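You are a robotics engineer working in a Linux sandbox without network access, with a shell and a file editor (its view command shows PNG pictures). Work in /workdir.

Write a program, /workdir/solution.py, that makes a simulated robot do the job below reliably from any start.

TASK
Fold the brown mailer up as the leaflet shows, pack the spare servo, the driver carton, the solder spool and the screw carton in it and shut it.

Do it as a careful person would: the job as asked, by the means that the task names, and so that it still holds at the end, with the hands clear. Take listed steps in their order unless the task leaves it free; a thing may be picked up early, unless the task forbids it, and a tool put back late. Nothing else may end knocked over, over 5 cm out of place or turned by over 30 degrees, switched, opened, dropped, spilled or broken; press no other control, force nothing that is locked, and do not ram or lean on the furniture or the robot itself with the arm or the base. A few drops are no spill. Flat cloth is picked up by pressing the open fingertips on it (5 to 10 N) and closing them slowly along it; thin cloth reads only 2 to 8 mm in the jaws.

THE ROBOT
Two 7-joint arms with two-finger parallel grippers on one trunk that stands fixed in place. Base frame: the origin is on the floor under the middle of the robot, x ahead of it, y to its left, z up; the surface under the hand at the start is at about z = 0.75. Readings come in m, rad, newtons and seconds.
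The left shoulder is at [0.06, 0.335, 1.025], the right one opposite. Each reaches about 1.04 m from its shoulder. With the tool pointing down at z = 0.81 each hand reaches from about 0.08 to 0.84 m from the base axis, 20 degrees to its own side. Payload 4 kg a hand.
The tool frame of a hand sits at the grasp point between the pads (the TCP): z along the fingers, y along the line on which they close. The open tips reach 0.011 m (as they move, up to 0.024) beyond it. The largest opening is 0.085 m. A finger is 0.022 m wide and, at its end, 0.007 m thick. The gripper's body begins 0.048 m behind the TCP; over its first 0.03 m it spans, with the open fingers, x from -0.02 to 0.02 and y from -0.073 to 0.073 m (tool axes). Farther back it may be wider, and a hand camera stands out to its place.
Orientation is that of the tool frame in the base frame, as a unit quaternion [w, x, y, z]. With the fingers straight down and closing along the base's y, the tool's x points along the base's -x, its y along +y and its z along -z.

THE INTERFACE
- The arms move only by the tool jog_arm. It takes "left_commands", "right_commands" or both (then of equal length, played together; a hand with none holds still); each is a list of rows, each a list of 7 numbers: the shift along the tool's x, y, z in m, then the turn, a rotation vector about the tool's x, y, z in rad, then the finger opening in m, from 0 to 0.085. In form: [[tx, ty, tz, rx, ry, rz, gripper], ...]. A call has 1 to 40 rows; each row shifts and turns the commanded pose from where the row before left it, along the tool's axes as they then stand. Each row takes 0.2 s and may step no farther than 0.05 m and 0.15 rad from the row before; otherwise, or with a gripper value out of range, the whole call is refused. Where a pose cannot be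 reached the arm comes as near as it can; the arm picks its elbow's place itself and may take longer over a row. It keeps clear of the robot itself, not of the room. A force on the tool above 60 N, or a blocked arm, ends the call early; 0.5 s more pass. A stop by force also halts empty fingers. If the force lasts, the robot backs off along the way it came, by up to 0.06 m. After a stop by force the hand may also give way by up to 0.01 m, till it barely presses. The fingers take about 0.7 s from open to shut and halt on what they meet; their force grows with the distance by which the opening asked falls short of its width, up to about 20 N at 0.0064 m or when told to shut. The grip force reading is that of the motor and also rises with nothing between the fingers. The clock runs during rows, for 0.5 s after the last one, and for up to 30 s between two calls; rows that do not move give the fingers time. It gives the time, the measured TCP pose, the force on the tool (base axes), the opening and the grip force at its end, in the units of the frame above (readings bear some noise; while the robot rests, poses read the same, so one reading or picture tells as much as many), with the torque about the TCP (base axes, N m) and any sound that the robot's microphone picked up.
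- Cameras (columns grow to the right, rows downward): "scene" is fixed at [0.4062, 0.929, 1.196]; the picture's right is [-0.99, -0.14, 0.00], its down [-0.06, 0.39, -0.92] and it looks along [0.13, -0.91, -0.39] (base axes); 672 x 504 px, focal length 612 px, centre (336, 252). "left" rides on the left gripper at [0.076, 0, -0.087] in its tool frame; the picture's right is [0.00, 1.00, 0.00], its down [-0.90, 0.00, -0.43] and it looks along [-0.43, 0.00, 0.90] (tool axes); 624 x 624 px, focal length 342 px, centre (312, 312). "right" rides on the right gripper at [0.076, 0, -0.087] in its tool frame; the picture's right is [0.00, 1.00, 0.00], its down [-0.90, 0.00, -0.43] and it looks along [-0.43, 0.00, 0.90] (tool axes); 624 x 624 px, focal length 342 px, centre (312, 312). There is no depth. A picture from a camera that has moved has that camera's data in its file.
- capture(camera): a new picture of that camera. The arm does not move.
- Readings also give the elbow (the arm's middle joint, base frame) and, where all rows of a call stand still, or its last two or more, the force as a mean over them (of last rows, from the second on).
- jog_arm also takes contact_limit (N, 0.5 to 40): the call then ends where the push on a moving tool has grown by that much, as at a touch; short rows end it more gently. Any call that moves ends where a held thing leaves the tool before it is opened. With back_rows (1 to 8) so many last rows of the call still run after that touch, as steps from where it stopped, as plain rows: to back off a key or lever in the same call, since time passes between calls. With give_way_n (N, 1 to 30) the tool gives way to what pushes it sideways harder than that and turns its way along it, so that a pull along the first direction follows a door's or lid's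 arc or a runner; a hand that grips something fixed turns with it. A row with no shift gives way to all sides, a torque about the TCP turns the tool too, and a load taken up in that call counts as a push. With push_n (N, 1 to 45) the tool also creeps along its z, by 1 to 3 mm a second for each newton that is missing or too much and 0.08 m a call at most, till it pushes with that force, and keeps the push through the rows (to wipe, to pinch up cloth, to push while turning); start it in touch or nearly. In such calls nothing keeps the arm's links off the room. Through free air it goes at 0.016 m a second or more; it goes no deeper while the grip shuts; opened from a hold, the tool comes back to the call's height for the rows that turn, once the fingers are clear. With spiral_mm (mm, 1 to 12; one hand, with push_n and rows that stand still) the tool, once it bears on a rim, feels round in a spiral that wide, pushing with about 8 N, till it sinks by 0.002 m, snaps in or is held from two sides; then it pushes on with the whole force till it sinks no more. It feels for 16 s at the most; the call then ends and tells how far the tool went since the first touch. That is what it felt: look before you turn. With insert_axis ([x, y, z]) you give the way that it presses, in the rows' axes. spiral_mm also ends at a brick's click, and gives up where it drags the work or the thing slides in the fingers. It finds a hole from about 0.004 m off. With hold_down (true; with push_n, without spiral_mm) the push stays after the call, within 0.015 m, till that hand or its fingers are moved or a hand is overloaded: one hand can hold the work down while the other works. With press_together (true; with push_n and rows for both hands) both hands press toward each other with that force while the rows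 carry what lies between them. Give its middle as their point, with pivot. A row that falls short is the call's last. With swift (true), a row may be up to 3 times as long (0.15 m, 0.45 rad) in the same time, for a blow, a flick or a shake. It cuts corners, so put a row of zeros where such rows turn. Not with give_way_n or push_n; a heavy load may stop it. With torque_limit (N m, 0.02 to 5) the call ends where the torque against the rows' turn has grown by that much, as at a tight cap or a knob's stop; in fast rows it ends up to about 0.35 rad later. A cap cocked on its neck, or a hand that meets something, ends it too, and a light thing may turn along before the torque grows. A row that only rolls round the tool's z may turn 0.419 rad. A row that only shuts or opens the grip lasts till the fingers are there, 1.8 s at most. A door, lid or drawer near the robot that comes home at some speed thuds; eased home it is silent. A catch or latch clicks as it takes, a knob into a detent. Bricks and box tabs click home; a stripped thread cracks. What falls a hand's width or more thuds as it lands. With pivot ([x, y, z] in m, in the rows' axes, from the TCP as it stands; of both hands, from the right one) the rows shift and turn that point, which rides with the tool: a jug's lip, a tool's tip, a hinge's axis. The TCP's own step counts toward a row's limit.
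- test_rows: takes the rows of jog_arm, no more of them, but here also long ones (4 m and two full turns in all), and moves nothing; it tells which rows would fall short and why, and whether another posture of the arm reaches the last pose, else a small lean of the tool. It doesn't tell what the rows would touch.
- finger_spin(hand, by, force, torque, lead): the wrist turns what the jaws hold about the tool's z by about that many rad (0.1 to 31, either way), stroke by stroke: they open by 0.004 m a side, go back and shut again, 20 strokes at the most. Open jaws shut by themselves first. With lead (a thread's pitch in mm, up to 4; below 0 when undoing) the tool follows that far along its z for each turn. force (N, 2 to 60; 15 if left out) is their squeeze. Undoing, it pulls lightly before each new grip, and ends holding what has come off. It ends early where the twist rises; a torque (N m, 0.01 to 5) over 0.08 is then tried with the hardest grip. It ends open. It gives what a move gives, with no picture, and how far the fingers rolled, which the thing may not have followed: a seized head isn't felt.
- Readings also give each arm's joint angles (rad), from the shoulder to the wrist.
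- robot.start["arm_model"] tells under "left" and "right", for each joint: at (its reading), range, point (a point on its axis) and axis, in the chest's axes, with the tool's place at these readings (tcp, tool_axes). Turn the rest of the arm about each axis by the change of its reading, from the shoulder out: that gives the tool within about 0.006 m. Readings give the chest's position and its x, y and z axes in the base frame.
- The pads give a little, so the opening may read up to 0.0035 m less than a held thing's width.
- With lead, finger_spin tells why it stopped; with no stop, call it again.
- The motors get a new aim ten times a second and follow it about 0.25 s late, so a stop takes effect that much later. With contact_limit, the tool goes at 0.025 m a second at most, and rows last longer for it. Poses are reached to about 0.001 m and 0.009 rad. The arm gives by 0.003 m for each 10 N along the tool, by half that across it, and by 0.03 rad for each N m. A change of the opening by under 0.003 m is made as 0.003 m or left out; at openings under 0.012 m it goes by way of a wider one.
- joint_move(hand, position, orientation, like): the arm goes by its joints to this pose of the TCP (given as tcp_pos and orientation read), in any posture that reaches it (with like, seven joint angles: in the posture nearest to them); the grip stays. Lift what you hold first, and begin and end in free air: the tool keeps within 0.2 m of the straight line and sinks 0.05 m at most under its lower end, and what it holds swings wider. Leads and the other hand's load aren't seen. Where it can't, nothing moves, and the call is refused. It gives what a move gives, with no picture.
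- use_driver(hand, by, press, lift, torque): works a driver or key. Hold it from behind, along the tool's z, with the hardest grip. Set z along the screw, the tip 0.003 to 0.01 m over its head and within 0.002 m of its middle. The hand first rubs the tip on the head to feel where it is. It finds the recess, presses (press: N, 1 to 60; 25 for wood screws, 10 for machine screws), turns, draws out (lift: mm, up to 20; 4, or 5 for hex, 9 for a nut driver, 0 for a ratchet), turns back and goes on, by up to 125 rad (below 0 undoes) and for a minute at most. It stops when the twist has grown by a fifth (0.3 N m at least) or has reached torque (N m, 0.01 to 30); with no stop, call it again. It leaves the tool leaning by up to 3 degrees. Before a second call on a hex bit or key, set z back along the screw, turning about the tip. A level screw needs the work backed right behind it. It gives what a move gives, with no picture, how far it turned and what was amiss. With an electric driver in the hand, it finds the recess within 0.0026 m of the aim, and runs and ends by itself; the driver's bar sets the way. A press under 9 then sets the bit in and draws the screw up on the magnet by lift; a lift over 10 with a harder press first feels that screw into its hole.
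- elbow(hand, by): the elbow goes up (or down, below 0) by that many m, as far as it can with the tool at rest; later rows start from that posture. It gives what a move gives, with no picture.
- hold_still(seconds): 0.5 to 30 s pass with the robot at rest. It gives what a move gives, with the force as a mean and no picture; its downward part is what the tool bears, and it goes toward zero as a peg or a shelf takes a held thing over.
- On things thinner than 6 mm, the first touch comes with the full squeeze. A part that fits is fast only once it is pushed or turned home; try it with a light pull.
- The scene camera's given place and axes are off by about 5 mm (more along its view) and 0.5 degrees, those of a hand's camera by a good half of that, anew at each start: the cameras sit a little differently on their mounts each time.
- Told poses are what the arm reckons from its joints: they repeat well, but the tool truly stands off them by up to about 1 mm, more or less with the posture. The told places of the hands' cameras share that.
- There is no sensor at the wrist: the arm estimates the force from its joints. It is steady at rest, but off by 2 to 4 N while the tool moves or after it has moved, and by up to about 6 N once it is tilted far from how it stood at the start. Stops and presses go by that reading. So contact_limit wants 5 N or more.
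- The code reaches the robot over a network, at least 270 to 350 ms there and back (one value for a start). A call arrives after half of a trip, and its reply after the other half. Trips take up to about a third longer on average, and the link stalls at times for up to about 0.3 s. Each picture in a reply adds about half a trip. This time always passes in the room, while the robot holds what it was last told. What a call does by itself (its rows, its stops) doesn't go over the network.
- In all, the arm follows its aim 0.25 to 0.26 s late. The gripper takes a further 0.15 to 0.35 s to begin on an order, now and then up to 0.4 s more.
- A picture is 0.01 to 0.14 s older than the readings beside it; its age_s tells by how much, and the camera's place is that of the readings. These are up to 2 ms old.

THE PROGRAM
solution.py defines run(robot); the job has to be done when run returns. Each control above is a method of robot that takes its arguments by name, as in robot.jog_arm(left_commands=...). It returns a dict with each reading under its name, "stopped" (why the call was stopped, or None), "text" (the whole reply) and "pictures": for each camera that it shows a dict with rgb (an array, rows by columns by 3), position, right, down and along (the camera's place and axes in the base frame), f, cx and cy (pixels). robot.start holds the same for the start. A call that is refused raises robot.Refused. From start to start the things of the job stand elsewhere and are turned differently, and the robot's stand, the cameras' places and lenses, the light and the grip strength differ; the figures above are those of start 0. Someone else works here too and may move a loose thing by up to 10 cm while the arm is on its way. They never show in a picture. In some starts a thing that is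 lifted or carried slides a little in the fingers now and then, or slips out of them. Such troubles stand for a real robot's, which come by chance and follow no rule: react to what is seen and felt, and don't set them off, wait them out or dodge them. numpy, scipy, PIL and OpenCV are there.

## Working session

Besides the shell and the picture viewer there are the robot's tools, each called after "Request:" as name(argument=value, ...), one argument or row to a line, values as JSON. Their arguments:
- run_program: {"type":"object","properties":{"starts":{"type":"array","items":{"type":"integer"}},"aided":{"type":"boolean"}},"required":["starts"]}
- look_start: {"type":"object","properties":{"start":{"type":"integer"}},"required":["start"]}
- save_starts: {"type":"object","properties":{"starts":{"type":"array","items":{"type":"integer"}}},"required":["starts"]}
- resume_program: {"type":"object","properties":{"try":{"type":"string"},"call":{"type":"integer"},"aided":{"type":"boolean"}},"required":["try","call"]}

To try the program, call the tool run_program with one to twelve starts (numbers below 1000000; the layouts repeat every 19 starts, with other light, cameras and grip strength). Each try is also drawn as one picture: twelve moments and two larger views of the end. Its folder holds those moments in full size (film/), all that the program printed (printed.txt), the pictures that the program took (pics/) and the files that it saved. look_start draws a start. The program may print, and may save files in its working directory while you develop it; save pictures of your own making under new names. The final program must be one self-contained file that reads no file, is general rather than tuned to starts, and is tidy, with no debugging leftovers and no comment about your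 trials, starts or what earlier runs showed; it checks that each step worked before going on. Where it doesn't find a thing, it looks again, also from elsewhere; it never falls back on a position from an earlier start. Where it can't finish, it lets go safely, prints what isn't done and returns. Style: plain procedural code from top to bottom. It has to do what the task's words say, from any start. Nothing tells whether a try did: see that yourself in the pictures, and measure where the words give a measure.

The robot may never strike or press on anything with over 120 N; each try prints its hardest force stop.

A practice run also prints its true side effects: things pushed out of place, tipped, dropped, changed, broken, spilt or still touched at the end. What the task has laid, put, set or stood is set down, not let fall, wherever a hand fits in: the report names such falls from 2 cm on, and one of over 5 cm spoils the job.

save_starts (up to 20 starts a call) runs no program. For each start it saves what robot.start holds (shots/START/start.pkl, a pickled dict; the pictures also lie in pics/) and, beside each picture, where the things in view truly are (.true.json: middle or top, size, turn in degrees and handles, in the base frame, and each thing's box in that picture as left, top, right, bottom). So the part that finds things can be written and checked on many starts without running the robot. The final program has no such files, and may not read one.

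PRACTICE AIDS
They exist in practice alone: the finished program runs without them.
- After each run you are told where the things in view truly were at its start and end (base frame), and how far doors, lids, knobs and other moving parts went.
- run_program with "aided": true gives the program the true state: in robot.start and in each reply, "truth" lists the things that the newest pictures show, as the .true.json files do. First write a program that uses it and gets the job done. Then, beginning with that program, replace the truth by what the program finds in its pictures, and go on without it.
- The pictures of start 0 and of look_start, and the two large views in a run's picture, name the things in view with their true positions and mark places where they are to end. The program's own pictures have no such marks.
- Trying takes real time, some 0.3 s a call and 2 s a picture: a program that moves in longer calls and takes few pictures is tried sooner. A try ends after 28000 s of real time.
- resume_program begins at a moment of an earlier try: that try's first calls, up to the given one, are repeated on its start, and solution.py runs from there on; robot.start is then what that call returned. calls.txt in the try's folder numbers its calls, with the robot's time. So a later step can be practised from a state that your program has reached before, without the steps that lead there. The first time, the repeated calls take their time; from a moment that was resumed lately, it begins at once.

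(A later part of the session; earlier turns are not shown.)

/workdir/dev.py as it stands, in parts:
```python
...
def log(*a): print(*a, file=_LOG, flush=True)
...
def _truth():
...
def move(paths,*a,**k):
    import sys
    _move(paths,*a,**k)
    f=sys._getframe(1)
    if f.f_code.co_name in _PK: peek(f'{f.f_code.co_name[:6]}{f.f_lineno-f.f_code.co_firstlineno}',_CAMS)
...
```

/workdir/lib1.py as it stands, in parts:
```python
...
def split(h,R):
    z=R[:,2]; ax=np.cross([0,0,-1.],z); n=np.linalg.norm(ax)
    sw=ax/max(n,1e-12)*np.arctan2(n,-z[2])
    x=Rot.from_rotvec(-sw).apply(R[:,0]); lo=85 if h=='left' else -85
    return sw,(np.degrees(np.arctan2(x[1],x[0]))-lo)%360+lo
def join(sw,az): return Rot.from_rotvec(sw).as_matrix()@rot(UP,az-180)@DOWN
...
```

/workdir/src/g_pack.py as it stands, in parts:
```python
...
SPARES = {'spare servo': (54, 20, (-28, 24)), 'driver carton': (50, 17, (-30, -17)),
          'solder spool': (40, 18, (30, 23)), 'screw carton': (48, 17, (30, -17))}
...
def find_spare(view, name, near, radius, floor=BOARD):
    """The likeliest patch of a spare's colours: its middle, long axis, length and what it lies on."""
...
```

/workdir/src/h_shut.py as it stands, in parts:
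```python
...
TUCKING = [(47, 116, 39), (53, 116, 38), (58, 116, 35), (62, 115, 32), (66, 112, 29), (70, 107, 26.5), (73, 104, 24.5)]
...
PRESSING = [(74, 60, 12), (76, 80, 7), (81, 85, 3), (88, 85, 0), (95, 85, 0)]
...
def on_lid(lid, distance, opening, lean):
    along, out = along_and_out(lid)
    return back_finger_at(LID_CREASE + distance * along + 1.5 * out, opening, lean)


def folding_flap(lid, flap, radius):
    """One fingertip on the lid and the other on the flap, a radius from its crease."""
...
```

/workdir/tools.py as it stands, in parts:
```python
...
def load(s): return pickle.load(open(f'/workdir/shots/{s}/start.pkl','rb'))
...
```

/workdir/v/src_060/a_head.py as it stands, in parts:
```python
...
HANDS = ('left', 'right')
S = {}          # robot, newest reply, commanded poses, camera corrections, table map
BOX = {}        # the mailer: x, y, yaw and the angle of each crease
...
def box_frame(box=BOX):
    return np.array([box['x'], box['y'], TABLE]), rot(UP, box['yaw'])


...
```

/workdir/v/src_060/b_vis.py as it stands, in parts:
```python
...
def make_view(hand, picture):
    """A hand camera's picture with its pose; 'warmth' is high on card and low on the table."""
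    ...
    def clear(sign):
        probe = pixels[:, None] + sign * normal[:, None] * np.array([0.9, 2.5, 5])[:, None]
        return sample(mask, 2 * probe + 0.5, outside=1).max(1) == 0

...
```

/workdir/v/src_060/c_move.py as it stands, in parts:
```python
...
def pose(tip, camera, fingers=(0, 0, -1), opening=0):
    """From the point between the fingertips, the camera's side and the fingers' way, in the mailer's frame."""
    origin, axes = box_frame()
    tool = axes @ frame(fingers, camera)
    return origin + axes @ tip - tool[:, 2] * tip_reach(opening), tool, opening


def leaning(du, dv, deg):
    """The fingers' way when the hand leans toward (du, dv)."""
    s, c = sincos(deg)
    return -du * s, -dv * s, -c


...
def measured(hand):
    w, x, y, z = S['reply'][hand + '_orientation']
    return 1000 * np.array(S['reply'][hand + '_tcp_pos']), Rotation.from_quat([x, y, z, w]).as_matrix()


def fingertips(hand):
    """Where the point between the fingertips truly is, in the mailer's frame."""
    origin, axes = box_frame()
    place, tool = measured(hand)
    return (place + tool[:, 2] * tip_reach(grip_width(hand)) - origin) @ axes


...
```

```bash
cd /workdir && python3 -c "
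from PIL import Image
import glob
d='runs/065_start33/'
fs=sorted(glob.glob(d+'pics/*.png'))[-9:]
print(fs)
ims=[Image.open(d+'look340.jpg')]
a=Image.new('RGB',(1248,624+624))
a.paste(ims[0],(0,0))
a.paste(Image.open([f for f in fs if 'right' in f][0]),(0,624))
a.paste(Image.open([f for f in fs if 'scene' in f][-1]).crop((150,120,462,432)).resize((624,624)),(624,624))
a.save('v/t.jpg',quality=88)"; sed -n '/^#6 /,/^#9 /p' runs/065_start33/log.txt | cut -c1-200
```

```text
['runs/065_start33/pics/366_left.png', 'runs/065_start33/pics/367_right.png', 'runs/065_start33/pics/368_right.png', 'runs/065_start33/pics/370_left.png', 'runs/065_start33/pics/371_right.png', 'runs/065_start33/pics/383_scene.png', 'runs/065_start33/pics/385_scene.png', 'runs/065_start33/pics/387_left.png', 'runs/065_start33/pics/388_right.png']
#6 lock the left side wall call 146 t=355
 look@149 q0.91 (376,318,-90) BW~82 LID~0 FW~87 err -0.6,0.9,0.3 | FW=86
 look@154 q0.83 (377,203,-89) BW~83 LID~-1 err 0.4,1.4,0.6 | BW=82 FW=90
  g roll_side 9.5
 look@169 q0.94 (380,204,-90) BW~90 LID~2 LOW~89 err -0.6,0.6,0.3 | BW=90 LFE=90 LIW=100 LOW=90 LWT=79
 look@173 q0.89 (381,204,-90) BW~90 LID~2 LOW~89 err -0.2,1.0,0.4 | 
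#7 lock the right side wall and fold the right wing call 173 t=419
 look@176 q0.85 (381,204,-89) BW~89 LID~2 LOW~90 FW~90 err -0.4,1.0,0.6 | LBE=90
 look@181 q0.88 (377,319,-89) BW~90 LID~2 LOW~90 err -0.6,0.8,0.5 | 
   lift184 right -0.32>-0.32 dt1.1 Fz 4>5 0>0
   lift186 right -0.32>-0.22 dt4.3 Fz 1>0 -0>-2
  g roll_side 9.2
 look@196 q0.86 (376,319,-88) BW~89 LID~2 LOW~90 ROW~89 err 0.2,-1.1,1.2 | RFE=90 RIW=100 ROW=90
   !!198 heard: click, click
  g fold_wing 7.6
 look@205 q0.92 (378,319,-89) BW~91 LID~-3 LOW~90 ROW~89 RLW~95 err 0.8,-0.4,0.5 | BW=88
 look@209 q0.91 (377,320,-89) BW~89 LID~-2 LOW~89 ROW~88 err -1.2,1.5,0.3 | RLW=98 RWT=80
#8 fold the left wing and the tuck flap call 209 t=505
 look@212 q0.98 (378,320,-88) BW~88 LID~-1 LOW~89 ROW~89 FW~90 err -1.1,1.7,0.7 | RBE=90
 look@217 q0.94 (377,170,-90) BW~88 LID~-1 LOW~89 ROW~89 err -0.1,1.5,0.3 | 
  g fold_wing 7.3
 look@226 q0.97 (379,171,-90) BW~90 LID~-3 LOW~89 ROW~89 LLW~95 err 0.0,1.8,0.2 | 
 look@231 q0.97 (379,171,-90) BW~90 LID~-40 LOW~89 ROW~89 TF~56 err -0.1,1.7,0.3 | 
 look@235 q0.97 (380,170,-90) BW~89 LID~-39 LOW~89 ROW~89 TF~56 err -0.1,0.6,0.5 | LLW=98 LWT=81
#9 pack the spare servo call 235 t=566
```

View /workdir/v/t.jpg

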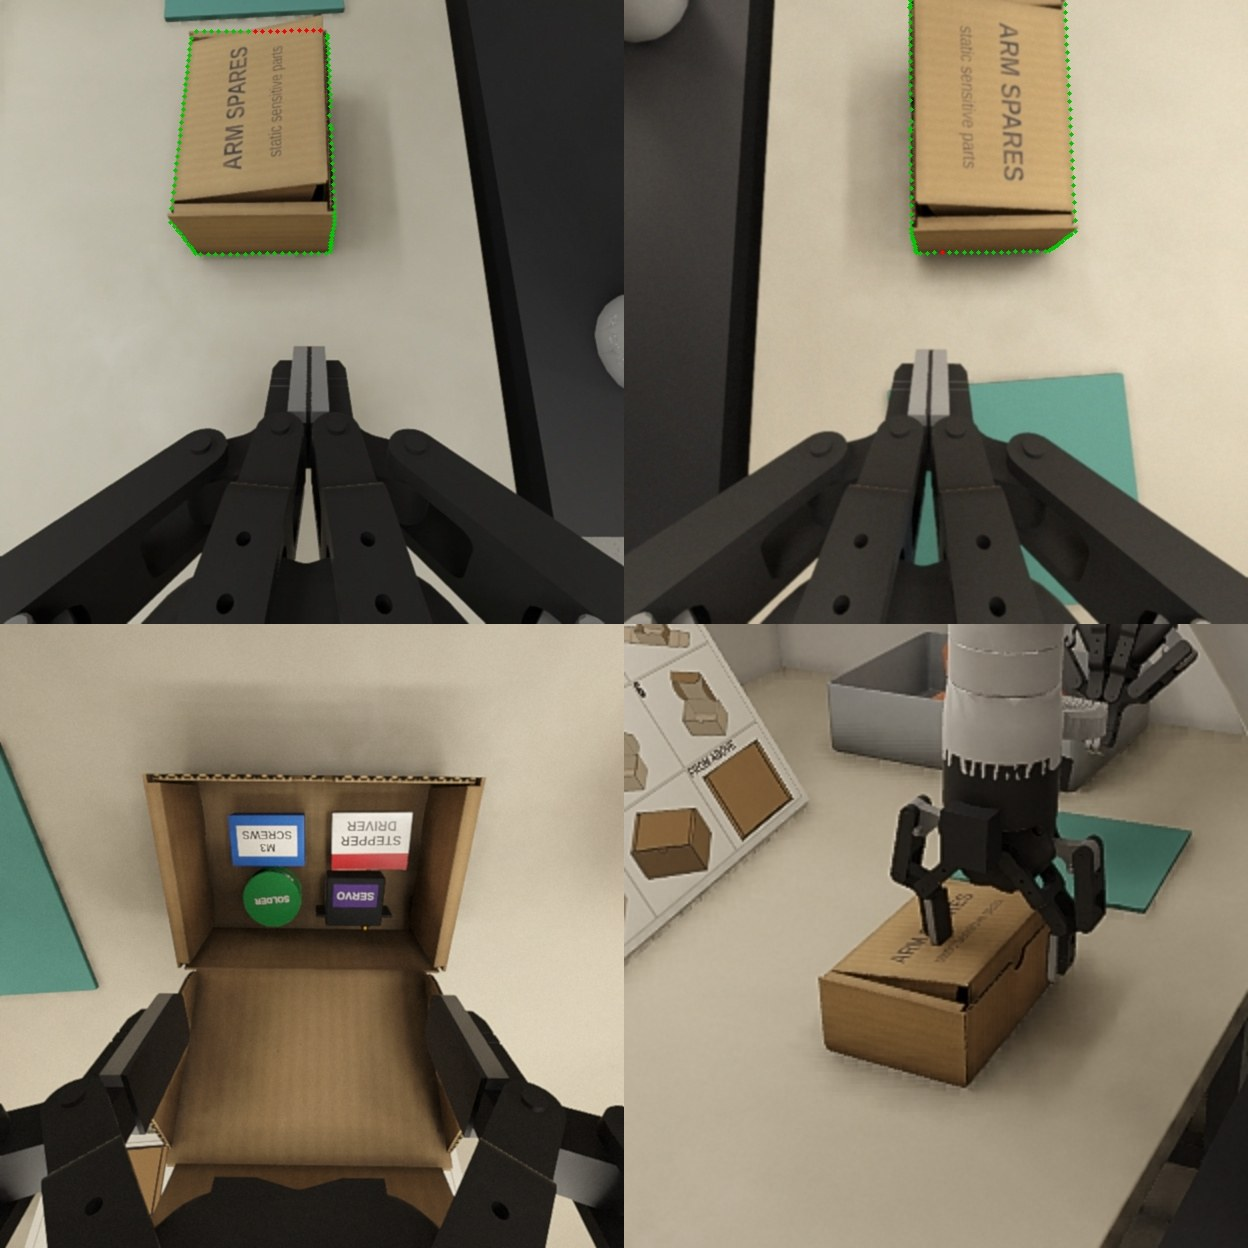

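```bash
cd /workdir && cat src/f_fold.py; cat mk.py; python3 -c "
import json,glob
for f in sorted(glob.glob('shots/*/pics/*right*.true.json')+glob.glob('shots/*/*right*.true.json'))[:1]:
    d=json.load(open(f))
    for t in (d if isinstance(d,list) else d['things']):
        if 'mailer' not in t['name']: print({k:v for k,v in t.items() if k in('name','size')})"
```

```text
# ---------------------------------------------------------------- folding
# A side is -1 (left) or 1 (right). One hand holds the mailer down while the other folds.

def hands_for(side):
    """The hand that works on a side, and the one that holds."""
    return HANDS if side < 0 else HANDS[::-1]


def beside(side):
    """Over one side of the mailer, looking down at it."""
    return pose((side * 170, -40, 150), (-side, 0, 0), leaning(side, 0, 30))


def stand_by(paths, creases=None):
    """Goes along paths that depend on the mailer's place, and again if it has moved meanwhile."""
    for _ in range(4):
        move(paths(), settle=1)
        if look(creases):
            return
    raise Trouble('the mailer does not lie still')


def press(hand, at, newtons, against=0):
    """Presses open fingertips on flat card, braced against a push along v; `at` gives the pose for a height."""
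    low = 3 + 11 * abs(at(0)[1][2, 0])
    move({hand: [at(low + 45), at(low + 7)]})
    move({hand: [at(low - 6)]}, step=5, settle=1)
    for _ in range(4):
        excess = S['reply'][hand + '_ft_force'] @ box_frame()[1] - (0, against, newtons)
        if np.abs(excess[1:]).max() < 3:
            break
        move({hand: [shifted(S['aim'][hand], np.clip(excess / (2.4, 2.2, 2.9), -6, 6))]}, step=4, settle=1)
    if S['reply'][hand + '_ft_force'][2] < newtons / 2 or fingertips(hand)[2] > low + 5:
        raise Trouble('the holding hand does not bear on the card')


def kink_edge(hand, way, crease, length, u, tail):
    """Pushes on the edge of a flat panel and, keeping the push, lifts it by friction about its crease.

    A first lift leaves the panel a little raised, so that the second has the edge well up on the finger.
    That one goes on through the tail's points (distance from the crease, height).
    """
    def at(out, z):
        return pose((u, way * (crease + slid + out + 11), z), TO_FRONT)

    def arc():
        return [at((length - 15) * c, (length - 6) * s - 1) for s, c in map(sincos, np.linspace(0, 33, 8))]

    slid = 0
    move({hand: [at(length + 9, 70), at(length + 9, 10)]})
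    move({hand: [at(length + 9, -2.5)]}, step=5, settle=1)
    for _ in range(3):
        move({hand: [at(length - 15, -2.5)]}, step=5, settle=1)
        slid = np.clip(way * fingertips(hand)[1] - 11 - crease - length, -16, 4)
    move({hand: arc() + [at(length + 16, 24), at(length + 16, 5), at(length + 10, -1.5), at(length - 15, -1.5)]}, step=7, settle=2)
    move({hand: arc() + [at(*point) for point in tail]}, step=7)


def on_wall(way, angle, radius, camera, lean=0):
    """Fingertips against the outside of the front (way -1) or back (way 1) wall."""
    s, c = sincos(angle)
    ls, lc = sincos(lean)
    return pose((25, way * (54 + radius * c + 1.5 * s + 11 * lc), 1.5 + radius * s - 1.5 * c - 11 * ls),
                camera, leaning(0, way, lean))


def fold_front_wall():
    """Card springs back, so each wall is folded well past upright and held there for a while."""
    def holding(z):
        return pose((0, 20, z), TO_BACK, leaning(0, 1, 31), 85)

    def pushing(v, z):
        return pose((25, v, z), TO_FRONT)

    move({'left': [holding(150)]})
    stand_by(lambda: {'left': [holding(150)], 'right': [pushing(-135, 130)]})
    for attempt in range(3):
        press('left', holding, 30, 8)
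        kink_edge('right', -1, 54, 58, 25, [(34, 35), (31, 42), (26, 47)])
        move({'right': [on_wall(-1, a, 42, TO_FRONT) for a in np.linspace(90, 153 + 3 * attempt, 10)]}, step=8)
        wait(20)
        move({'right': [on_wall(-1, a, 42, TO_FRONT) for a in np.linspace(140, 85, 6)]
              + [pushing(-100, 45), pushing(-135, 130)]}, step=12)
        move({'left': [holding(20), holding(150)]}, settle=1)
        BOX.update({'front': 87, ('front ear', -1): -8, ('front ear', 1): -8})
        look({'front': (0, 110)})
        if BOX['front'] > 52:
            return BOX.update(front=87)
    raise Trouble('the front wall does not stay up')


def lift_flap():
    """Stands the tuck flap up, so that the lid and back wall can be raised by it."""
    def holding(z):
        """One finger is on the base, the other stands before the front wall and keeps the blank from sliding."""
        return pose((0, np.interp(z, (16, 50), (-13, -30)), z), (-1, 0, 0), leaning(1, 0, 30), 85)

    move({'left': [pose((-120, 200, 180), TO_BACK, leaning(0, 1, 10)), pose((-60, 260, 160), TO_FRONT)]})
    for _ in range(3):
        move({'left': [pose((0, 270, 140), TO_FRONT)], 'right': [holding(130)]})
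        press('right', holding, 16)
        kink_edge('left', 1, 214.5, 55, 0, [(22, 24), (0, 26)])
        move({'left': [pose((0, 262, 30), TO_FRONT), pose((0, 266, 80), TO_FRONT)]}, step=15)
        move({'right': [holding(16), holding(50), holding(120)]})
        BOX['flap'] = 56
        move({'left': [pose((-40, 240, 170), (1, 0, 0), opening=66)], 'right': [on_side_panel(130)]}, settle=1)
        look({'flap': (0, 90), 'lid': (0, 40)})
        if BOX['flap'] > 38:
            return
    raise Trouble('the tuck flap did not come up')


def on_side_panel(z):
    return pose((168, 0, z), (-1, 0, 0), leaning(1, 0, 30), 70)


def raise_back_wall():
    """Pinches the flap and swings it, taut, about the back wall's crease."""
    def on_flap(angle, opening=0):
        lean = np.interp(angle, (100, 145), (0, 15))
        (s, c), (ls, lc) = sincos(angle), sincos(lean)
        return pose((25, 54 + 163 * c - 22 * ls, 163 * s + 22 * lc), (1, 0, 0), leaning(0, -1, lean), opening)

    first = max(0, BOX['back'] + 0.64 * BOX['lid'] - 3)
    above = [shifted(on_flap(first, 66), (0, np.interp(first, (0, 30), (15, 0)), z)) for z in (58, 0)]
    move({'left': [raised('left', above[0][0][2] - TABLE)] + above})
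    move({'left': [on_flap(first, 30), on_flap(first)]}, step=5, settle=4)
    if grip_width('left') < 1:
        raise Trouble('the tuck flap was not caught')
    move({'left': [on_flap(a) for a in np.arange(first + 5, 131, 5)]}, step=18)
    wait(2)
    if grip_width('left') < 1:
        raise Trouble('the tuck flap slipped from the fingers')
    move({'left': [on_flap(a) for a in np.arange(124, 75, -6)]}, step=20)
    move({'left': [on_flap(76, 50)] * 4 + [shifted(on_flap(76, 50), (0, 0, 70))]})


def fold_back_wall():
    def behind(v, z, lean=20):
        return pose((25, v, z), TO_BACK, leaning(0, 1, lean))

    for attempt in range(3):
        if BOX['back'] + BOX['lid'] + BOX['flap'] < 30:
            lift_flap()
        press('right', on_side_panel, 26)
        if BOX['back'] < 50:
            raise_back_wall()
        else:
            move({'left': [raised('left', 255)]})
        arc = [on_wall(1, angle, radius, TO_BACK, lean)
               for angle, radius, lean in ((85, 48, 20), (100, 47, 18), (120, 45, 8), (135, 45, 0), (147, 45, 0))]
        move({'left': [pose((25, 110, 255), (1, 0, 0)), behind(200, 230, 0), behind(180, 70)]})
        move({'left': arc}, step=10)
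        move({'left': [on_wall(1, angle, 45, TO_BACK) for angle in (155, 162 + 2 * attempt)]}, step=5)
        wait(25)
        move({'left': arc[::-1] + [behind(110, 70)]}, step=10)
        move({'left': [behind(170, 90), pose((-190, 170, 150), TO_BACK), beside(-1)]})
        move({'right': [on_side_panel(20), on_side_panel(100), beside(1)]}, settle=1)
        BOX.update({'back': 91, 'lid': 1, 'flap': 4, ('back ear', -1): -24, ('back ear', 1): -24})
        look({'back': (0, 110), 'front': (60, 110)})
        if BOX['back'] > 78:
            return LOOSE.update(back=(74, 98), lid=(-6, 6))
    raise Trouble('the back wall does not stay up')


def on_front_wall(side, height=0, opening=0, back=0):
    """The holding hand astride the front wall, while a side is worked on."""
    s, c = sincos(30)
    slant = min(back, 60) * sincos(BOX['front'])[1]
    return pose((-side * (16 + back * s), -54 - slant, 8.5 + height + back * c),
                (side, 0, 0), leaning(-side, 0, 30), opening)


def has_sprung(side):
    """Whether a side wall that was locked has come open again."""
    return ('outer', side) in LOOSE and BOX['outer', side] < 73


def take_hold(side):
    """Pinches the front wall, slides the mailer to where that side has room, and presses it down."""
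    worker, keeper = hands_for(side)
    for _ in range(3):
        stand_by(lambda: {keeper: [on_front_wall(side, 2, 30, 130)], worker: [beside(side)]}, {'front': (65, 105)})
        if has_sprung(-1) or has_sprung(1):
            raise Trouble('a side wall has sprung open')
        move({keeper: [on_front_wall(side, 2, 30, back) for back in (70, 8, 0)]}, step=20)
        move({keeper: [on_front_wall(side, 2)]}, settle=4)
        if 1 < grip_width(keeper) < 6:
            break
        let_go(side)
    else:
        raise Trouble('the front wall was not caught')
    needed = [(u, v) for u in (-95, 95) for v in (-70, 0, 100, 200)]
    for s in (-1, 1):
        out = 100 if BOX['outer', s] > 80 else 234 if s == side else 210
        needed += [(s * out, v) for v in range(-56, 57, 14)] + [(s * (out - 22), v) for v in (-100, -80, 80, 100)]
    here = np.array([BOX['x'], BOX['y'], BOX['yaw']])
    way = np.r_[best_station(needed, (378, 335 if side > 0 else 170), max(372, S['edge'] + 85)) - here[:2], wrap(WORK_YAW - here[2])]
    path = []
    for t in np.linspace(0, 1, 2 + int(np.linalg.norm(way * (1, 1, 3)) / 14)):
        BOX.update(zip(('x', 'y', 'yaw'), here + t * way), front=90)
        path.append((on_front_wall(side, 2), beside(side)))
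    move({keeper: [p[0] for p in path], worker: [p[1] for p in path]})
    move({keeper: [on_front_wall(side, -7)]}, step=4, settle=1)
    look(hands=[worker])


def let_go(side):
    worker, keeper = hands_for(side)
    move({keeper: [on_front_wall(side, 1)] + [on_front_wall(side, 1, 26)] * 3
          + [on_front_wall(side, 2, 26, back) for back in (60, 130)]}, step=25)
    move({keeper: [beside(-side)], worker: [beside(side)]}, settle=1)


def while_held(side, *folds):
    take_hold(side)
    for fold in folds:
        fold(side)
    let_go(side)
    look()


def fold_ears(side):
    """Kinks both ears of a side inward, then drives open fingers between them to fold them far over."""
    worker = hands_for(side)[0]
    ears = ('front ear', side), ('back ear', side)

    def at(out, v, z=14, opening=0):
        return pose((side * out, v, z), (-side, 0, 0), leaning(side, 0, 55), opening)

    def kink(way):
        return [at(74 + 38 * c, way * (62 - 38 * s)) for s, c in map(sincos, (0, 20, 40, 55))]

    for _ in range(2):
        move({worker: [at(150, -95, 80), at(112, -90)]})
        move({worker: kink(-1)}, step=10)
        move({worker: [at(110, -50), at(150, -50, 22), at(150, 94, 22), at(112, 94)]}, step=25)
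        move({worker: kink(1)}, step=10)
        move({worker: [at(110, 50), at(150, 50, 22), at(150, 0, 22, 70)]}, step=25, settle=2)
        move({worker: [at(115, 0, 14, 70), at(90, 0, 14, 44), at(70, 0, 14, 44), at(50, 0, 14, 50)]}, step=8)
        wait(3)
        move({worker: [at(120, 0, 14, 50), at(160, 0, 60, 50)]}, step=15)
        move({worker: [beside(side)]}, settle=1)
        BOX.update(dict.fromkeys(ears, 87))
        look(dict.fromkeys(ears, (-28, 92)), [worker])
        if min(BOX[ear] for ear in ears) > 30:
            return BOX.update(dict.fromkeys(ears, 87))
    raise Trouble('an ear does not stay folded in')


def by_lid(side, out, v, opening=46):
    """Open fingers that reach in from a side, level with the lid's wing."""
    return pose((side * (out + 6), 57 + v, 100), (-side, 0, 0), leaning(side, 0, 55), opening)


def right_back_wall(side):
    """Nudges the back wall upright; while it leans back, its ears keep the side walls from locking."""
    worker = hands_for(side)[0]
    move({worker: [by_lid(side, 150, 8), by_lid(side, 80, 8)]})
    move({worker: [by_lid(side, 80, -38)]}, step=10, settle=15)
    move({worker: [by_lid(side, 80, -4), by_lid(side, 150, -4), beside(side)]}, step=15)


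def roll_side(side):
    """Sweeps a side wall up, rolls its inner wall over the ears and pinches the tabs into their slots."""
    worker, keeper = hands_for(side)
    chain = {('outer', side): 90, ('top', side): 80, ('inner', side): 100}

    def at(out, z, lean, opening, across, along, v, nod):
        """Puts a point of the hand, given from between the fingertips, at (out, z)."""
        (s, c), (ns, nc) = sincos(lean), sincos(nod)
        return pose((side * (out + across * c - along * s), v, z - across * s - along * c),
                    TO_FRONT, (-side * s * nc, ns, -c * nc), opening)

    def under(out, z, opening=0):
        return at(out, z, 40, opening, opening / 2 + 13, 6, -8, 0)

    def astride(out, z, opening, lean=0, v=15, nod=15):
        return at(out, z, lean, opening, -opening / 2, 0, v, nod)

    def tipped(angle):
        """The holding hand, tipping the mailer about its far edge so that a finger fits under this side."""
        origin, axes = box_frame()
        place, tool, _ = on_front_wall(side)
        edge, turn = origin + axes @ (-side * 83, 0, 0), rot(axes @ (0, -side, 0), angle)
        return edge + turn @ (place - edge), turn @ tool, 0

    if ('outer', side) in LOOSE and BOX['outer', side] > 80:
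        return
    for _ in range(3):
        if ('outer', -side) not in LOOSE:
            right_back_wall(side)
        move({worker: [under(215, 90)], keeper: [on_front_wall(side, -3), tipped(0)]})
        move({worker: [under(222, z) for z in (60, 40, 22)], keeper: [tipped(a) for a in (2, 4, 6)]}, step=20, settle=1)
        move({worker: [under(185, 22)]}, step=15)
        move({keeper: [tipped(a) for a in (4, 2, 0)] + [on_front_wall(side, -4), on_front_wall(side, -7)]})
        move({worker: [under(83 + 92 * sincos(a)[1], 1.5 + 92 * sincos(a)[0], np.interp(a, (70, 80, 90), (0, 15, 36)))
                       for a in range(20, 111, 10)]}, step=10)
        move({worker: [astride(85, 48, 36, 38, -4, 3), astride(85, 40, 40, 20, 6, 10), astride(85, 25, 46)]}, step=5)
        move({worker: [astride(85, 13, 38)]}, step=4, settle=2)
        move({worker: [astride(85, 13, 26), astride(85, 14, 18), astride(83, 15, 8), astride(79.5, 16, 0)]},
             step=2, settle=8)
        shut = grip_width(worker) < 11.5
        move({worker: [astride(89, 16, 20)]}, step=5, settle=4)
        move({worker: [astride(90, 50, 22, 0, 5), astride(90, 95, 22, 0, -10)]}, step=20)
        move({worker: [beside(side)]}, settle=1)
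        BOX.update(chain)
        look({('outer', side): (0, 95)}, [worker])
        if shut and BOX['outer', side] > 80:
            return LOOSE.update({('outer', side): (42, 90)})
    raise Trouble('a side wall does not lock in its slots')


def fold_wing(side):
    """Pushes a lid wing round with shut fingers, then squeezes it flat on the lid so that it stays square."""
    worker = hands_for(side)[0]

    def path(opening, *points):
        return {worker: [by_lid(side, out, v, opening) for out, v in points]}

    if BOX['wing', side] > 80:
        return
    for _ in range(2):
        move(path(0, (150, -40), (150, 24), (106, 24)))
        move(path(0, (104, -2), (96, -16), (84, -26), (72, -30), (58, -30), (46, -26)), step=8, settle=3)
        move(path(0, (80, -28), (125, -20)), step=15)
        move(path(46, (125, -7)), settle=4)
        move(path(46, (95, -7), (76, -7), (55, -2), (38, -2)), step=8)
        move(path(0, (38, -2)), settle=16)
        doubled = 4.5 < grip_width(worker) < 11
        move(path(46, *[(38, -3)] * 4, (80, -5), (150, -10)), step=12)
        move({worker: [beside(side)]}, settle=1)
        BOX['wing', side] = 95 if doubled else 50
        look({('wing', side): (0, 95)}, [worker])
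        if doubled and BOX['wing', side] > 70:
            return BOX.update({('wing', side): 95})
        BOX['wing', side] = min(BOX['wing', side], 70)
    raise Trouble('a lid wing does not stay folded')


def lean_lid_back(side):
    """Takes the lid back by its flap; this creases the flap and clears the opening."""
    worker = hands_for(side)[0]

    def on_flap(back, lean, opening=0, above=0):
        (s, c), (ls, lc) = sincos(back), sincos(lean)
        return pose((0, 57 + 105 * s - 33 * ls, 59.5 + 105 * c + 33 * lc + above),
                    (-side, 0, 0), leaning(0, -1, lean), opening)

    for _ in range(2):
        first = max(2, -BOX['lid'])
        move({worker: [pose((side * 170, 20, 250), (-side, 0, 0), opening=70), on_flap(first, 0, 70, 50), on_flap(first, 0, 70)]})
        move({worker: [on_flap(first, 0)]}, settle=5)
        move({worker: list(map(on_flap, np.linspace(first + 8, 85, 9), np.linspace(3, 25, 9)))
              + list(map(on_flap, np.linspace(80, 42, 5), np.linspace(24, 14, 5)))}, step=12)
        move({worker: [on_flap(42, 14, 50)] * 4
              + [on_flap(42, 8, 50, 60), pose((side * 170, 60, 230), (-side, 0, 0)), beside(side)]}, settle=1)
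        BOX.update(lid=-42, flap=56)
        look({'lid': (-70, 10), 'flap': (0, 80)}, [worker])
        if BOX['lid'] < -25:
            return LOOSE.update(lid=(-60, -20), flap=(35, 75))
    raise Trouble('the lid does not stay back')
"mk.py [last] | mk.py RUN:first:last ... : dev build (state chosen by the robot's time)"
import sys,glob,re
src=''.join(open(f).read() for f in sorted(glob.glob('src/[a-x]_*.py')))
last=99; states=[]
for a in sys.argv[1:]:
    if ':' not in a: last=int(a); continue
    run,first,l=a.split(':'); d=glob.glob(f'runs/{run}')[0]
    line=[x for x in open(f'{d}/log.txt') if x.startswith(f'#{first} ')][0]; print(d,line.strip())
    states.append((float(re.search(r't=(\d+)',line).group(1)),int(first),int(l),open(f'{d}/state{first}.txt').read()))
open('solution.py','w').write(src+open('dev.py').read()+open('steps.py').read()+f'\nLAST={last}\nSTATES={states!r}\n')
compile(open('solution.py').read(),'s','exec')
{'name': 'spare servo', 'size': [0.054, 0.036, 0.02]}
{'name': 'driver carton', 'size': [0.05, 0.036, 0.017]}
{'name': 'solder spool', 'size': [0.04, 0.04, 0.018]}
{'name': 'screw carton', 'size': [0.048, 0.032, 0.017]}
{'name': 'picking board', 'size': [0.17, 0.19, 0.006]}
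```

```bash
cd /workdir && cat > steps.py <<'E'
AFTER=''; MAXREC=1
def shut_lid():
    BOX.update(x=378.6,y=171,yaw=-89.6)
    S['aim']={h:(*measured(h),0 if h=='right' else folding_flap(40,114,40)[2]) for h in HANDS}
    S['aim']['left']=folding_flap(40,114,40)
    def items(tag):
        _T.clear()
        for c in('right','scene'): S['robot'].capture(camera=c)
        o,A=box_frame()
        log(tag,_truth(),fingertips('left'),S['reply']['left_ft_force'])
        for n,t in _T.items():
            if n in SPARES or n=='brown mailer': log('   ',n,(1000*np.array(t['centre'])-o)@A,t['yaw'],t['tilt'])
    move({'right':[pose((170,-70,110),(-1,0,0),leaning(1,0,40))]},settle=1); items('a')
    move({'left': [folding_flap(*point) for point in TUCKING[:4]]}, step=3, settle=2); items('b')
    move({'left': [folding_flap(*point) for point in TUCKING[4:]]}, step=3, settle=2); items('c')
    for lid, opening, lean in PRESSING:
        move({'left': [on_lid(lid, 64, opening, lean) ]}, step=4, settle=2); items(f'p{lid}')
    for v,z in((-40,90),(-45,130),(-35,70)):
        move({'right':[pose((170,v,z),(0,0,1),leaning(1,0,50))]},settle=1); items('r')
E
python3 mk.py 065_start33:13:13
```

```text
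runs/065_start33 #13 shut the lid call 321 t=700
```

Request:
resume_program(
  try="065_start33",
  call=333,
  aided=true,
)

```text
start 33: the program ran to its end; ended at 767 s after 33 calls; force stops 0; side effects: spares box lid is still touched; picture: runs/066_start33/film.png
truly, at the start (base frame, m): brown mailer middle [0.359, 0.238, 0.751], turned -83.0 degrees; spare servo middle [0.445, -0.059, 0.766], turned -85.0 degrees; brown mailer inside top [0.363, 0.239, 0.753], turned -83.0 degrees; driver carton middle [0.452, -0.142, 0.764], turned -85.0 degrees; solder spool middle [0.355, -0.066, 0.765], turned -85.0 degrees; screw carton middle [0.362, -0.15, 0.764], turned -85.0 degrees; brown mailer lid middle [0.522, 0.259, 0.751], turned to -0.0 degrees (shut 90.0, open 0.0); brown mailer back wall middle [0.441, 0.249, 0.751], turned to -0.0 degrees (shut 90.0, open 0.0); brown mailer right lid wing middle [0.534, 0.166, 0.751], turned to 0.0 degrees (shut 90.0, open 0.0); brown mailer right back ear middle [0.453, 0.146, 0.751], turned to 0.0 degrees (shut 90.0, open 0.0); picking board middle [0.403, -0.104, 0.753], turned -85.0 degrees; brown mailer tuck flap middle [0.599, 0.269, 0.751], turned to -0.0 degrees (shut 90.0, open 0.0); brown mailer left lid wing middle [0.511, 0.351, 0.751], turned to 0.0 degrees (shut 90.0, open 0.0); brown mailer left back ear middle [0.426, 0.351, 0.751], turned to 0.0 degrees (shut 90.0, open 0.0); orange t-shirt middle [0.615, -0.364, 0.789], its own corners (two of the hem, then the upper outer ends) [[0.62, -0.283, 0.756], [0.638, -0.359, 0.755], [0.517, -0.38, 0.755], [0.688, -0.303, 0.757]], the middle of its top edge [0.563, -0.456, 0.756], 17% lying open; shirt tub middle [0.605, -0.355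, 0.79], turned -180.0 degrees
truly, at the end (base frame, m): brown mailer middle [0.376, 0.171, 0.751], turned -89.0 degrees; spare servo middle [0.399, 0.201, 0.763], turned -89.0 degrees; brown mailer inside top [0.38, 0.171, 0.753], turned -89.0 degrees; brown mailer front wall middle [0.322, 0.17, 0.78], turned to 89.3 degrees (shut 90.0, open 0.0); brown mailer tuck flap middle [0.325, 0.17, 0.779], turned to 88.1 degrees (shut 90.0, open 0.0); brown mailer lid middle [0.376, 0.171, 0.807], turned to 91.4 degrees (shut 90.0, open 0.0); brown mailer left lid wing middle [0.376, 0.24, 0.786], turned to 97.9 degrees (shut 90.0, open 0.0); brown mailer left wall top middle [0.375, 0.251, 0.81], turned to 80.7 degrees (shut 90.0, open 0.0); brown mailer left inner wall middle [0.375, 0.247, 0.782], turned to 98.5 degrees (shut 90.0, open 0.0); brown mailer left outer wall middle [0.375, 0.254, 0.781], turned to 89.6 degrees (shut 90.0, open 0.0); brown mailer left back ear middle [0.404, 0.251, 0.779], turned to 89.5 degrees (shut 90.0, open 0.0); brown mailer right lid wing middle [0.378, 0.102, 0.786], turned to 98.0 degrees (shut 90.0, open 0.0); brown mailer back wall middle [0.429, 0.172, 0.781], turned to 91.1 degrees (shut 90.0, open 0.0); brown mailer right front ear middle [0.347, 0.09, 0.779], turned to 89.5 degrees (shut 90.0, open 0.0); brown mailer right wall top middle [0.377, 0.091, 0.81], turned to 80.4 degrees (shut 90.0, open 0.0); brown mailer right inner wall middle [0.377, 0.094, 0.782], turned to 98.8 degrees (shut 90.0, open 0.0)
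truly, parts that move: brown mailer lid turns from 90 (shut) to 0 (open) degrees: -0 at the start, -40 to 91.4 on the way, 91.4 at the end; brown mailer back wall turns from 90 (shut) to 0 (open) degrees: -0 at the start, -0 to 154.9 on the way, 91.1 at the end; brown mailer right lid wing turns from 90 (shut) to 0 (open) degrees: 0 at the start, 0 to 172 on the way, 98 at the end; brown mailer right back ear turns from 90 (shut) to 0 (open) degrees: 0 at the start, -54.4 to 149.9 on the way, 89.5 at the end; brown mailer tuck flap turns from 90 (shut) to 0 (open) degrees: -0 at the start, -31.8 to 114.2 on the way, 88.1 at the end; brown mailer left lid wing turns from 90 (shut) to 0 (open) degrees: 0 at the start, 0 to 172 on the way, 97.9 at the end; brown mailer left back ear turns from 90 (shut) to 0 (open) degrees: 0 at the start, -54.4 to 148 on the way, 89.5 at the end; brown mailer right inner wall turns from 90 (shut) to 0 (open) degrees: 0 at the start, 0 to 108.7 on the way, 98.8 at the end
```

```bash
cd /workdir; cat runs/066_start33/log.txt | cut -c1-200
```

```text
#13 shut the lid call 321 t=736
a err -0.0,-1.4,0.4 | BW=91 FW=90 LFE=90 LIW=99 LLW=98 LOW=90 LWT=81 LID=37 RLW=98 TF=113 [-19.1  -7.2 107.5] [-2.0, -0.4, 2.5]
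    brown mailer [0.  1.4 1. ] -90.0 0
    spare servo [-28.8  24.6  13. ] -90.0 0
    driver carton [-37.1 -15.3  11. ] -89.0 0
    solder spool [28.2 24.2 12. ] -84.0 0
    screw carton [ 29.9 -15.8  11. ] -89.0 0
b err -0.0,-1.4,0.4 | LBE=90 LID=58 RWT=80 [-19.4 -19.1  84.7] [-0.2, -0.5, 5.3]
    brown mailer [0.  1.4 1. ] -90.0 0
    spare servo [-29.8  25.6  13. ] -89.0 0
    driver carton [-38.1 -15.3  11. ] -88.0 0
    solder spool [28.2 25.2 12. ] -83.0 0
    screw carton [ 29.9 -14.8  11. ] -89.0 0
c err 0.0,0.6,-0.6 | LID=68 RIW=99 TF=108 [-19.2 -25.4  73.9] [0.5, 0.7, 2.8]
    brown mailer [-0.  -0.6  1. ] -89.0 0
    spare servo [-29.8  23.6  13. ] -89.0 0
    screw carton [ 30.9 -16.8  11. ] -89.0 0
    solder spool [28.2 23.2 12. ] -83.0 0
p74 err 0.0,1.6,-0.6 | LID=72 TF=103 [-19.6 -33.7  72.1] [0.5, 0.4, 1.5]
    brown mailer [-0.  -1.6  1. ] -89.0 0
    spare servo [-29.8  21.6  13. ] -89.0 0
    solder spool [29.2 22.2 12. ] -83.0 0
    screw carton [ 30.9 -17.8  11. ] -89.0 0
p76 err 0.0,1.6,-0.6 |  [-19.  -44.2  72.6] [0.9, 0.1, 3.7]
    brown mailer [-0.  -1.6  1. ] -89.0 0
    spare servo [-29.8  22.6  13. ] -89.0 0
    screw carton [ 30.9 -17.8  11. ] -89.0 0
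p81 err 0.0,2.6,-0.6 | LID=78 RFE=90 TF=100 [-18.7 -49.2  69.1] [0.0, -0.3, 4.0]
    brown mailer [-0.  -2.6  1. ] -89.0 0
    spare servo [-29.9  20.6  13. ] -89.0 0
    screw carton [ 30.9 -18.8  11. ] -88.0 0
p88 err 0.0,2.6,-0.6 | LID=86 TF=93 [-19.5 -50.5  63.6] [0.3, 0.2, 4.7]
    brown mailer [-0.  -2.6  1. ] -89.0 0
    spare servo [-29.9  20.6  13. ] -89.0 0
    screw carton [ 30.9 -18.8  11. ] -88.0 0
p95 err 0.0,2.6,-0.6 | LID=91 TF=88 [-19.3 -49.2  58. ] [0.7, 0.9, 6.7]
    brown mailer [-0.  -2.6  1. ] -89.0 0
    spare servo [-29.9  20.6  13. ] -89.0 0
r err 0.0,2.6,-0.6 |  [-19.3 -49.1  57.9] [0.6, 0.8, 6.7]
    brown mailer [-0.  -2.6  1. ] -89.0 0
    spare servo [-29.9  20.6  13. ] -89.0 0
r err 0.0,2.6,-0.6 |  [-19.2 -49.1  58. ] [0.8, 0.8, 6.7]
    brown mailer [-0.  -2.6  1. ] -89.0 0
    spare servo [-29.9  20.6  13. ] -89.0 0
r err 0.0,2.6,-0.6 |  [-19.2 -49.1  58. ] [0.5, 0.6, 6.4]
    brown mailer [-0.  -2.6  1. ] -89.0 0
    spare servo [-29.9  20.6  13. ] -89.0 0
END t= 766.1  []
```

```bash
cd /workdir && cat > v/gap.py <<'E'
import glob,json,sys,re
src=''.join(open(f).read() for f in sorted(glob.glob('src/[a-x]_*.py'))); exec(src)
from PIL import Image
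for d in sorted(glob.glob('runs/06[015]_start*')):
    L=open(d+'/log.txt').read()
    m=re.findall(r'look@\d+ q\S+ \((\d+),(\d+),(-?\d+)\).*\n  screw @(\d+) r80.*true\[(.*?)\]',L)
    dr=re.findall(r'driver@\d+ r80.*true\[(.*?)\]',L)
    if not m: continue
    x,y,yaw,_,tr=m[-1]; BOX.update(x=float(x),y=float(y),yaw=float(yaw))
    best=None
    for f in sorted(glob.glob(d+'/pics/*_right.json')):
        j=json.load(open(f)); p=j.get('position') or j.get('pos')
        if abs(p[1]*1000-BOX['y'])<15 and 0.97<p[2]<1.03 and p[0]*1000<BOX['x']-30 and j['along'][0]>0.3: best=f,j
    f,j=best; j['rgb']=np.array(Image.open(f[:-4]+'png').convert('RGB'))
    v=make_view('right',j); S.update(mounts={'right':np.zeros(6)},edge=0); S['table warmth']={'right':np.percentile(v['warmth'],35)}
    o,A=box_frame(); r={}
    for n in SPARES:
        s=find_spare(v,n,(BOX['x'],BOX['y']),80,3); r[n]=(s['middle']-o[:2])@A[:2,:2] if s else np.zeros(2)
    off=np.array(tr.split(),float)[:2]-r['screw carton']
    print(d[5:],'driver was',dr[-1][:12],*[f"{n[:6]}{np.round(r[n]+off,1)}" for n in r],re.findall(r'lower \S+',L)[-1])
E
python3 v/gap.py
```

```text
060_start1 driver was -31.2 -18.3  spare [-30.1  21. ] driver[-28.8 -17. ] solder[26.7 23.3] screw [ 29.2 -19. ] lower 7.0
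060_start10 driver was -29.8 -17.3  spare [-29.1  22.7] driver[-35.6 -11.4] solder[29.4 22.1] screw [ 32.9 -18.4] lower 2.6
060_start13 driver was -29.3 -18.5  spare [-29.7  19.6] driver[-30.2 -19. ] solder[27.8 22. ] screw [ 32.3 -17. ] lower 7.6
060_start5 driver was -30.2 -15.5  spare [-30.2  23.4] driver[-29.2 -14.6] solder[28.6 23.7] screw [ 30.8 -15.1] lower 7.3
060_start8 driver was -31.2 -17.6  spare [-31.9  21. ] driver[-31.9 -16.1] solder[27.8 21.8] screw [ 29.6 -16.2] lower 7.7
060_start9 driver was -30.8 -14.9  spare [-33.5  24.8] driver[-37.1 -13.7] solder[26.8 25.2] screw [ 30.4 -14.2] lower 0.0
061_start15 driver was -30.9 -17.2  spare [-27.9  26.4] driver[-33.9 -15.6] solder[29.6 22.9] screw [ 32.1 -16.6] lower 4.4
061_start16 driver was -31.3 -17.1  spare [-29.8  21.7] driver[-35.3 -16.3] solder[27.7 22.2] screw [ 29.7 -18.3] lower 4.9
061_start17 driver was -31.1 -16.2  spare [-30.2  25.6] driver[-34.  -10.9] solder[28.9 21.1] screw [ 30.6 -17.3] lower 3.6
061_start18 driver was -30.3 -17.3  spare [-29.5  22. ] driver[-33.5 -16.4] solder[28.7 21.7] screw [ 32.1 -16.6] lower 3.9
061_start22 driver was -29.6 -18.7  spare [-33.   23.6] driver[-29.4 -13.5] solder[31.6 20. ] screw [ 33.1 -17. ] lower 7.1
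061_start25 driver was -31.4 -19.2  spare [-30.5  21.3] driver[-35.5 -18.7] solder[29.5 21.8] screw [ 30.5 -17.7] lower 4.7
061_start31 driver was -29.7 -17.1  spare [-30.6  20.5] driver[-35.7 -23.5] solder[28.8 22. ] screw [ 30.8 -16.5] lower 3.2
065_start1 driver was -32.8 -15.8  spare [-29.9  21.6] driver[-32.9 -14.5] solder[27.4 23.8] screw [ 32.1 -20. ] lower 4.6
065_start11 driver was -26.8 -17.5  spare [-31.2  20.9] driver[-27.7 -17.1] solder[29.3 22.4] screw [ 31.8 -16.6] lower 7.4
065_start13 driver was -29.5 -18.3  spare [-32.2  22.7] driver[-30.2 -17.8] solder[28.2 22.6] screw [ 30.8 -18.3] lower 7.6
065_start15 driver was -30.5 -16.4  spare [-31.2  26.3] driver[-35.7 -16.2] solder[28.8 23.3] screw [ 30.8 -15.2] lower 3.9
065_start22 driver was -31.  -17.5  spare [-25.3  20.1] driver[-32.3 -12.9] solder[30.6 21.2] screw [ 31.3 -16.8] lower 4.1
065_start33 driver was -31.1 -17.   spare [-30.2  22.1] driver[-37.7 -17.4] solder[28.3 21.1] screw [ 29.8 -17.4] lower 4.1
065_start7 driver was -32.  -18.9  spare [-30.4  19.5] driver[-33.9 -17. ] solder[28.1 19.2] screw [ 29.6 -19.5] lower 3.9
```

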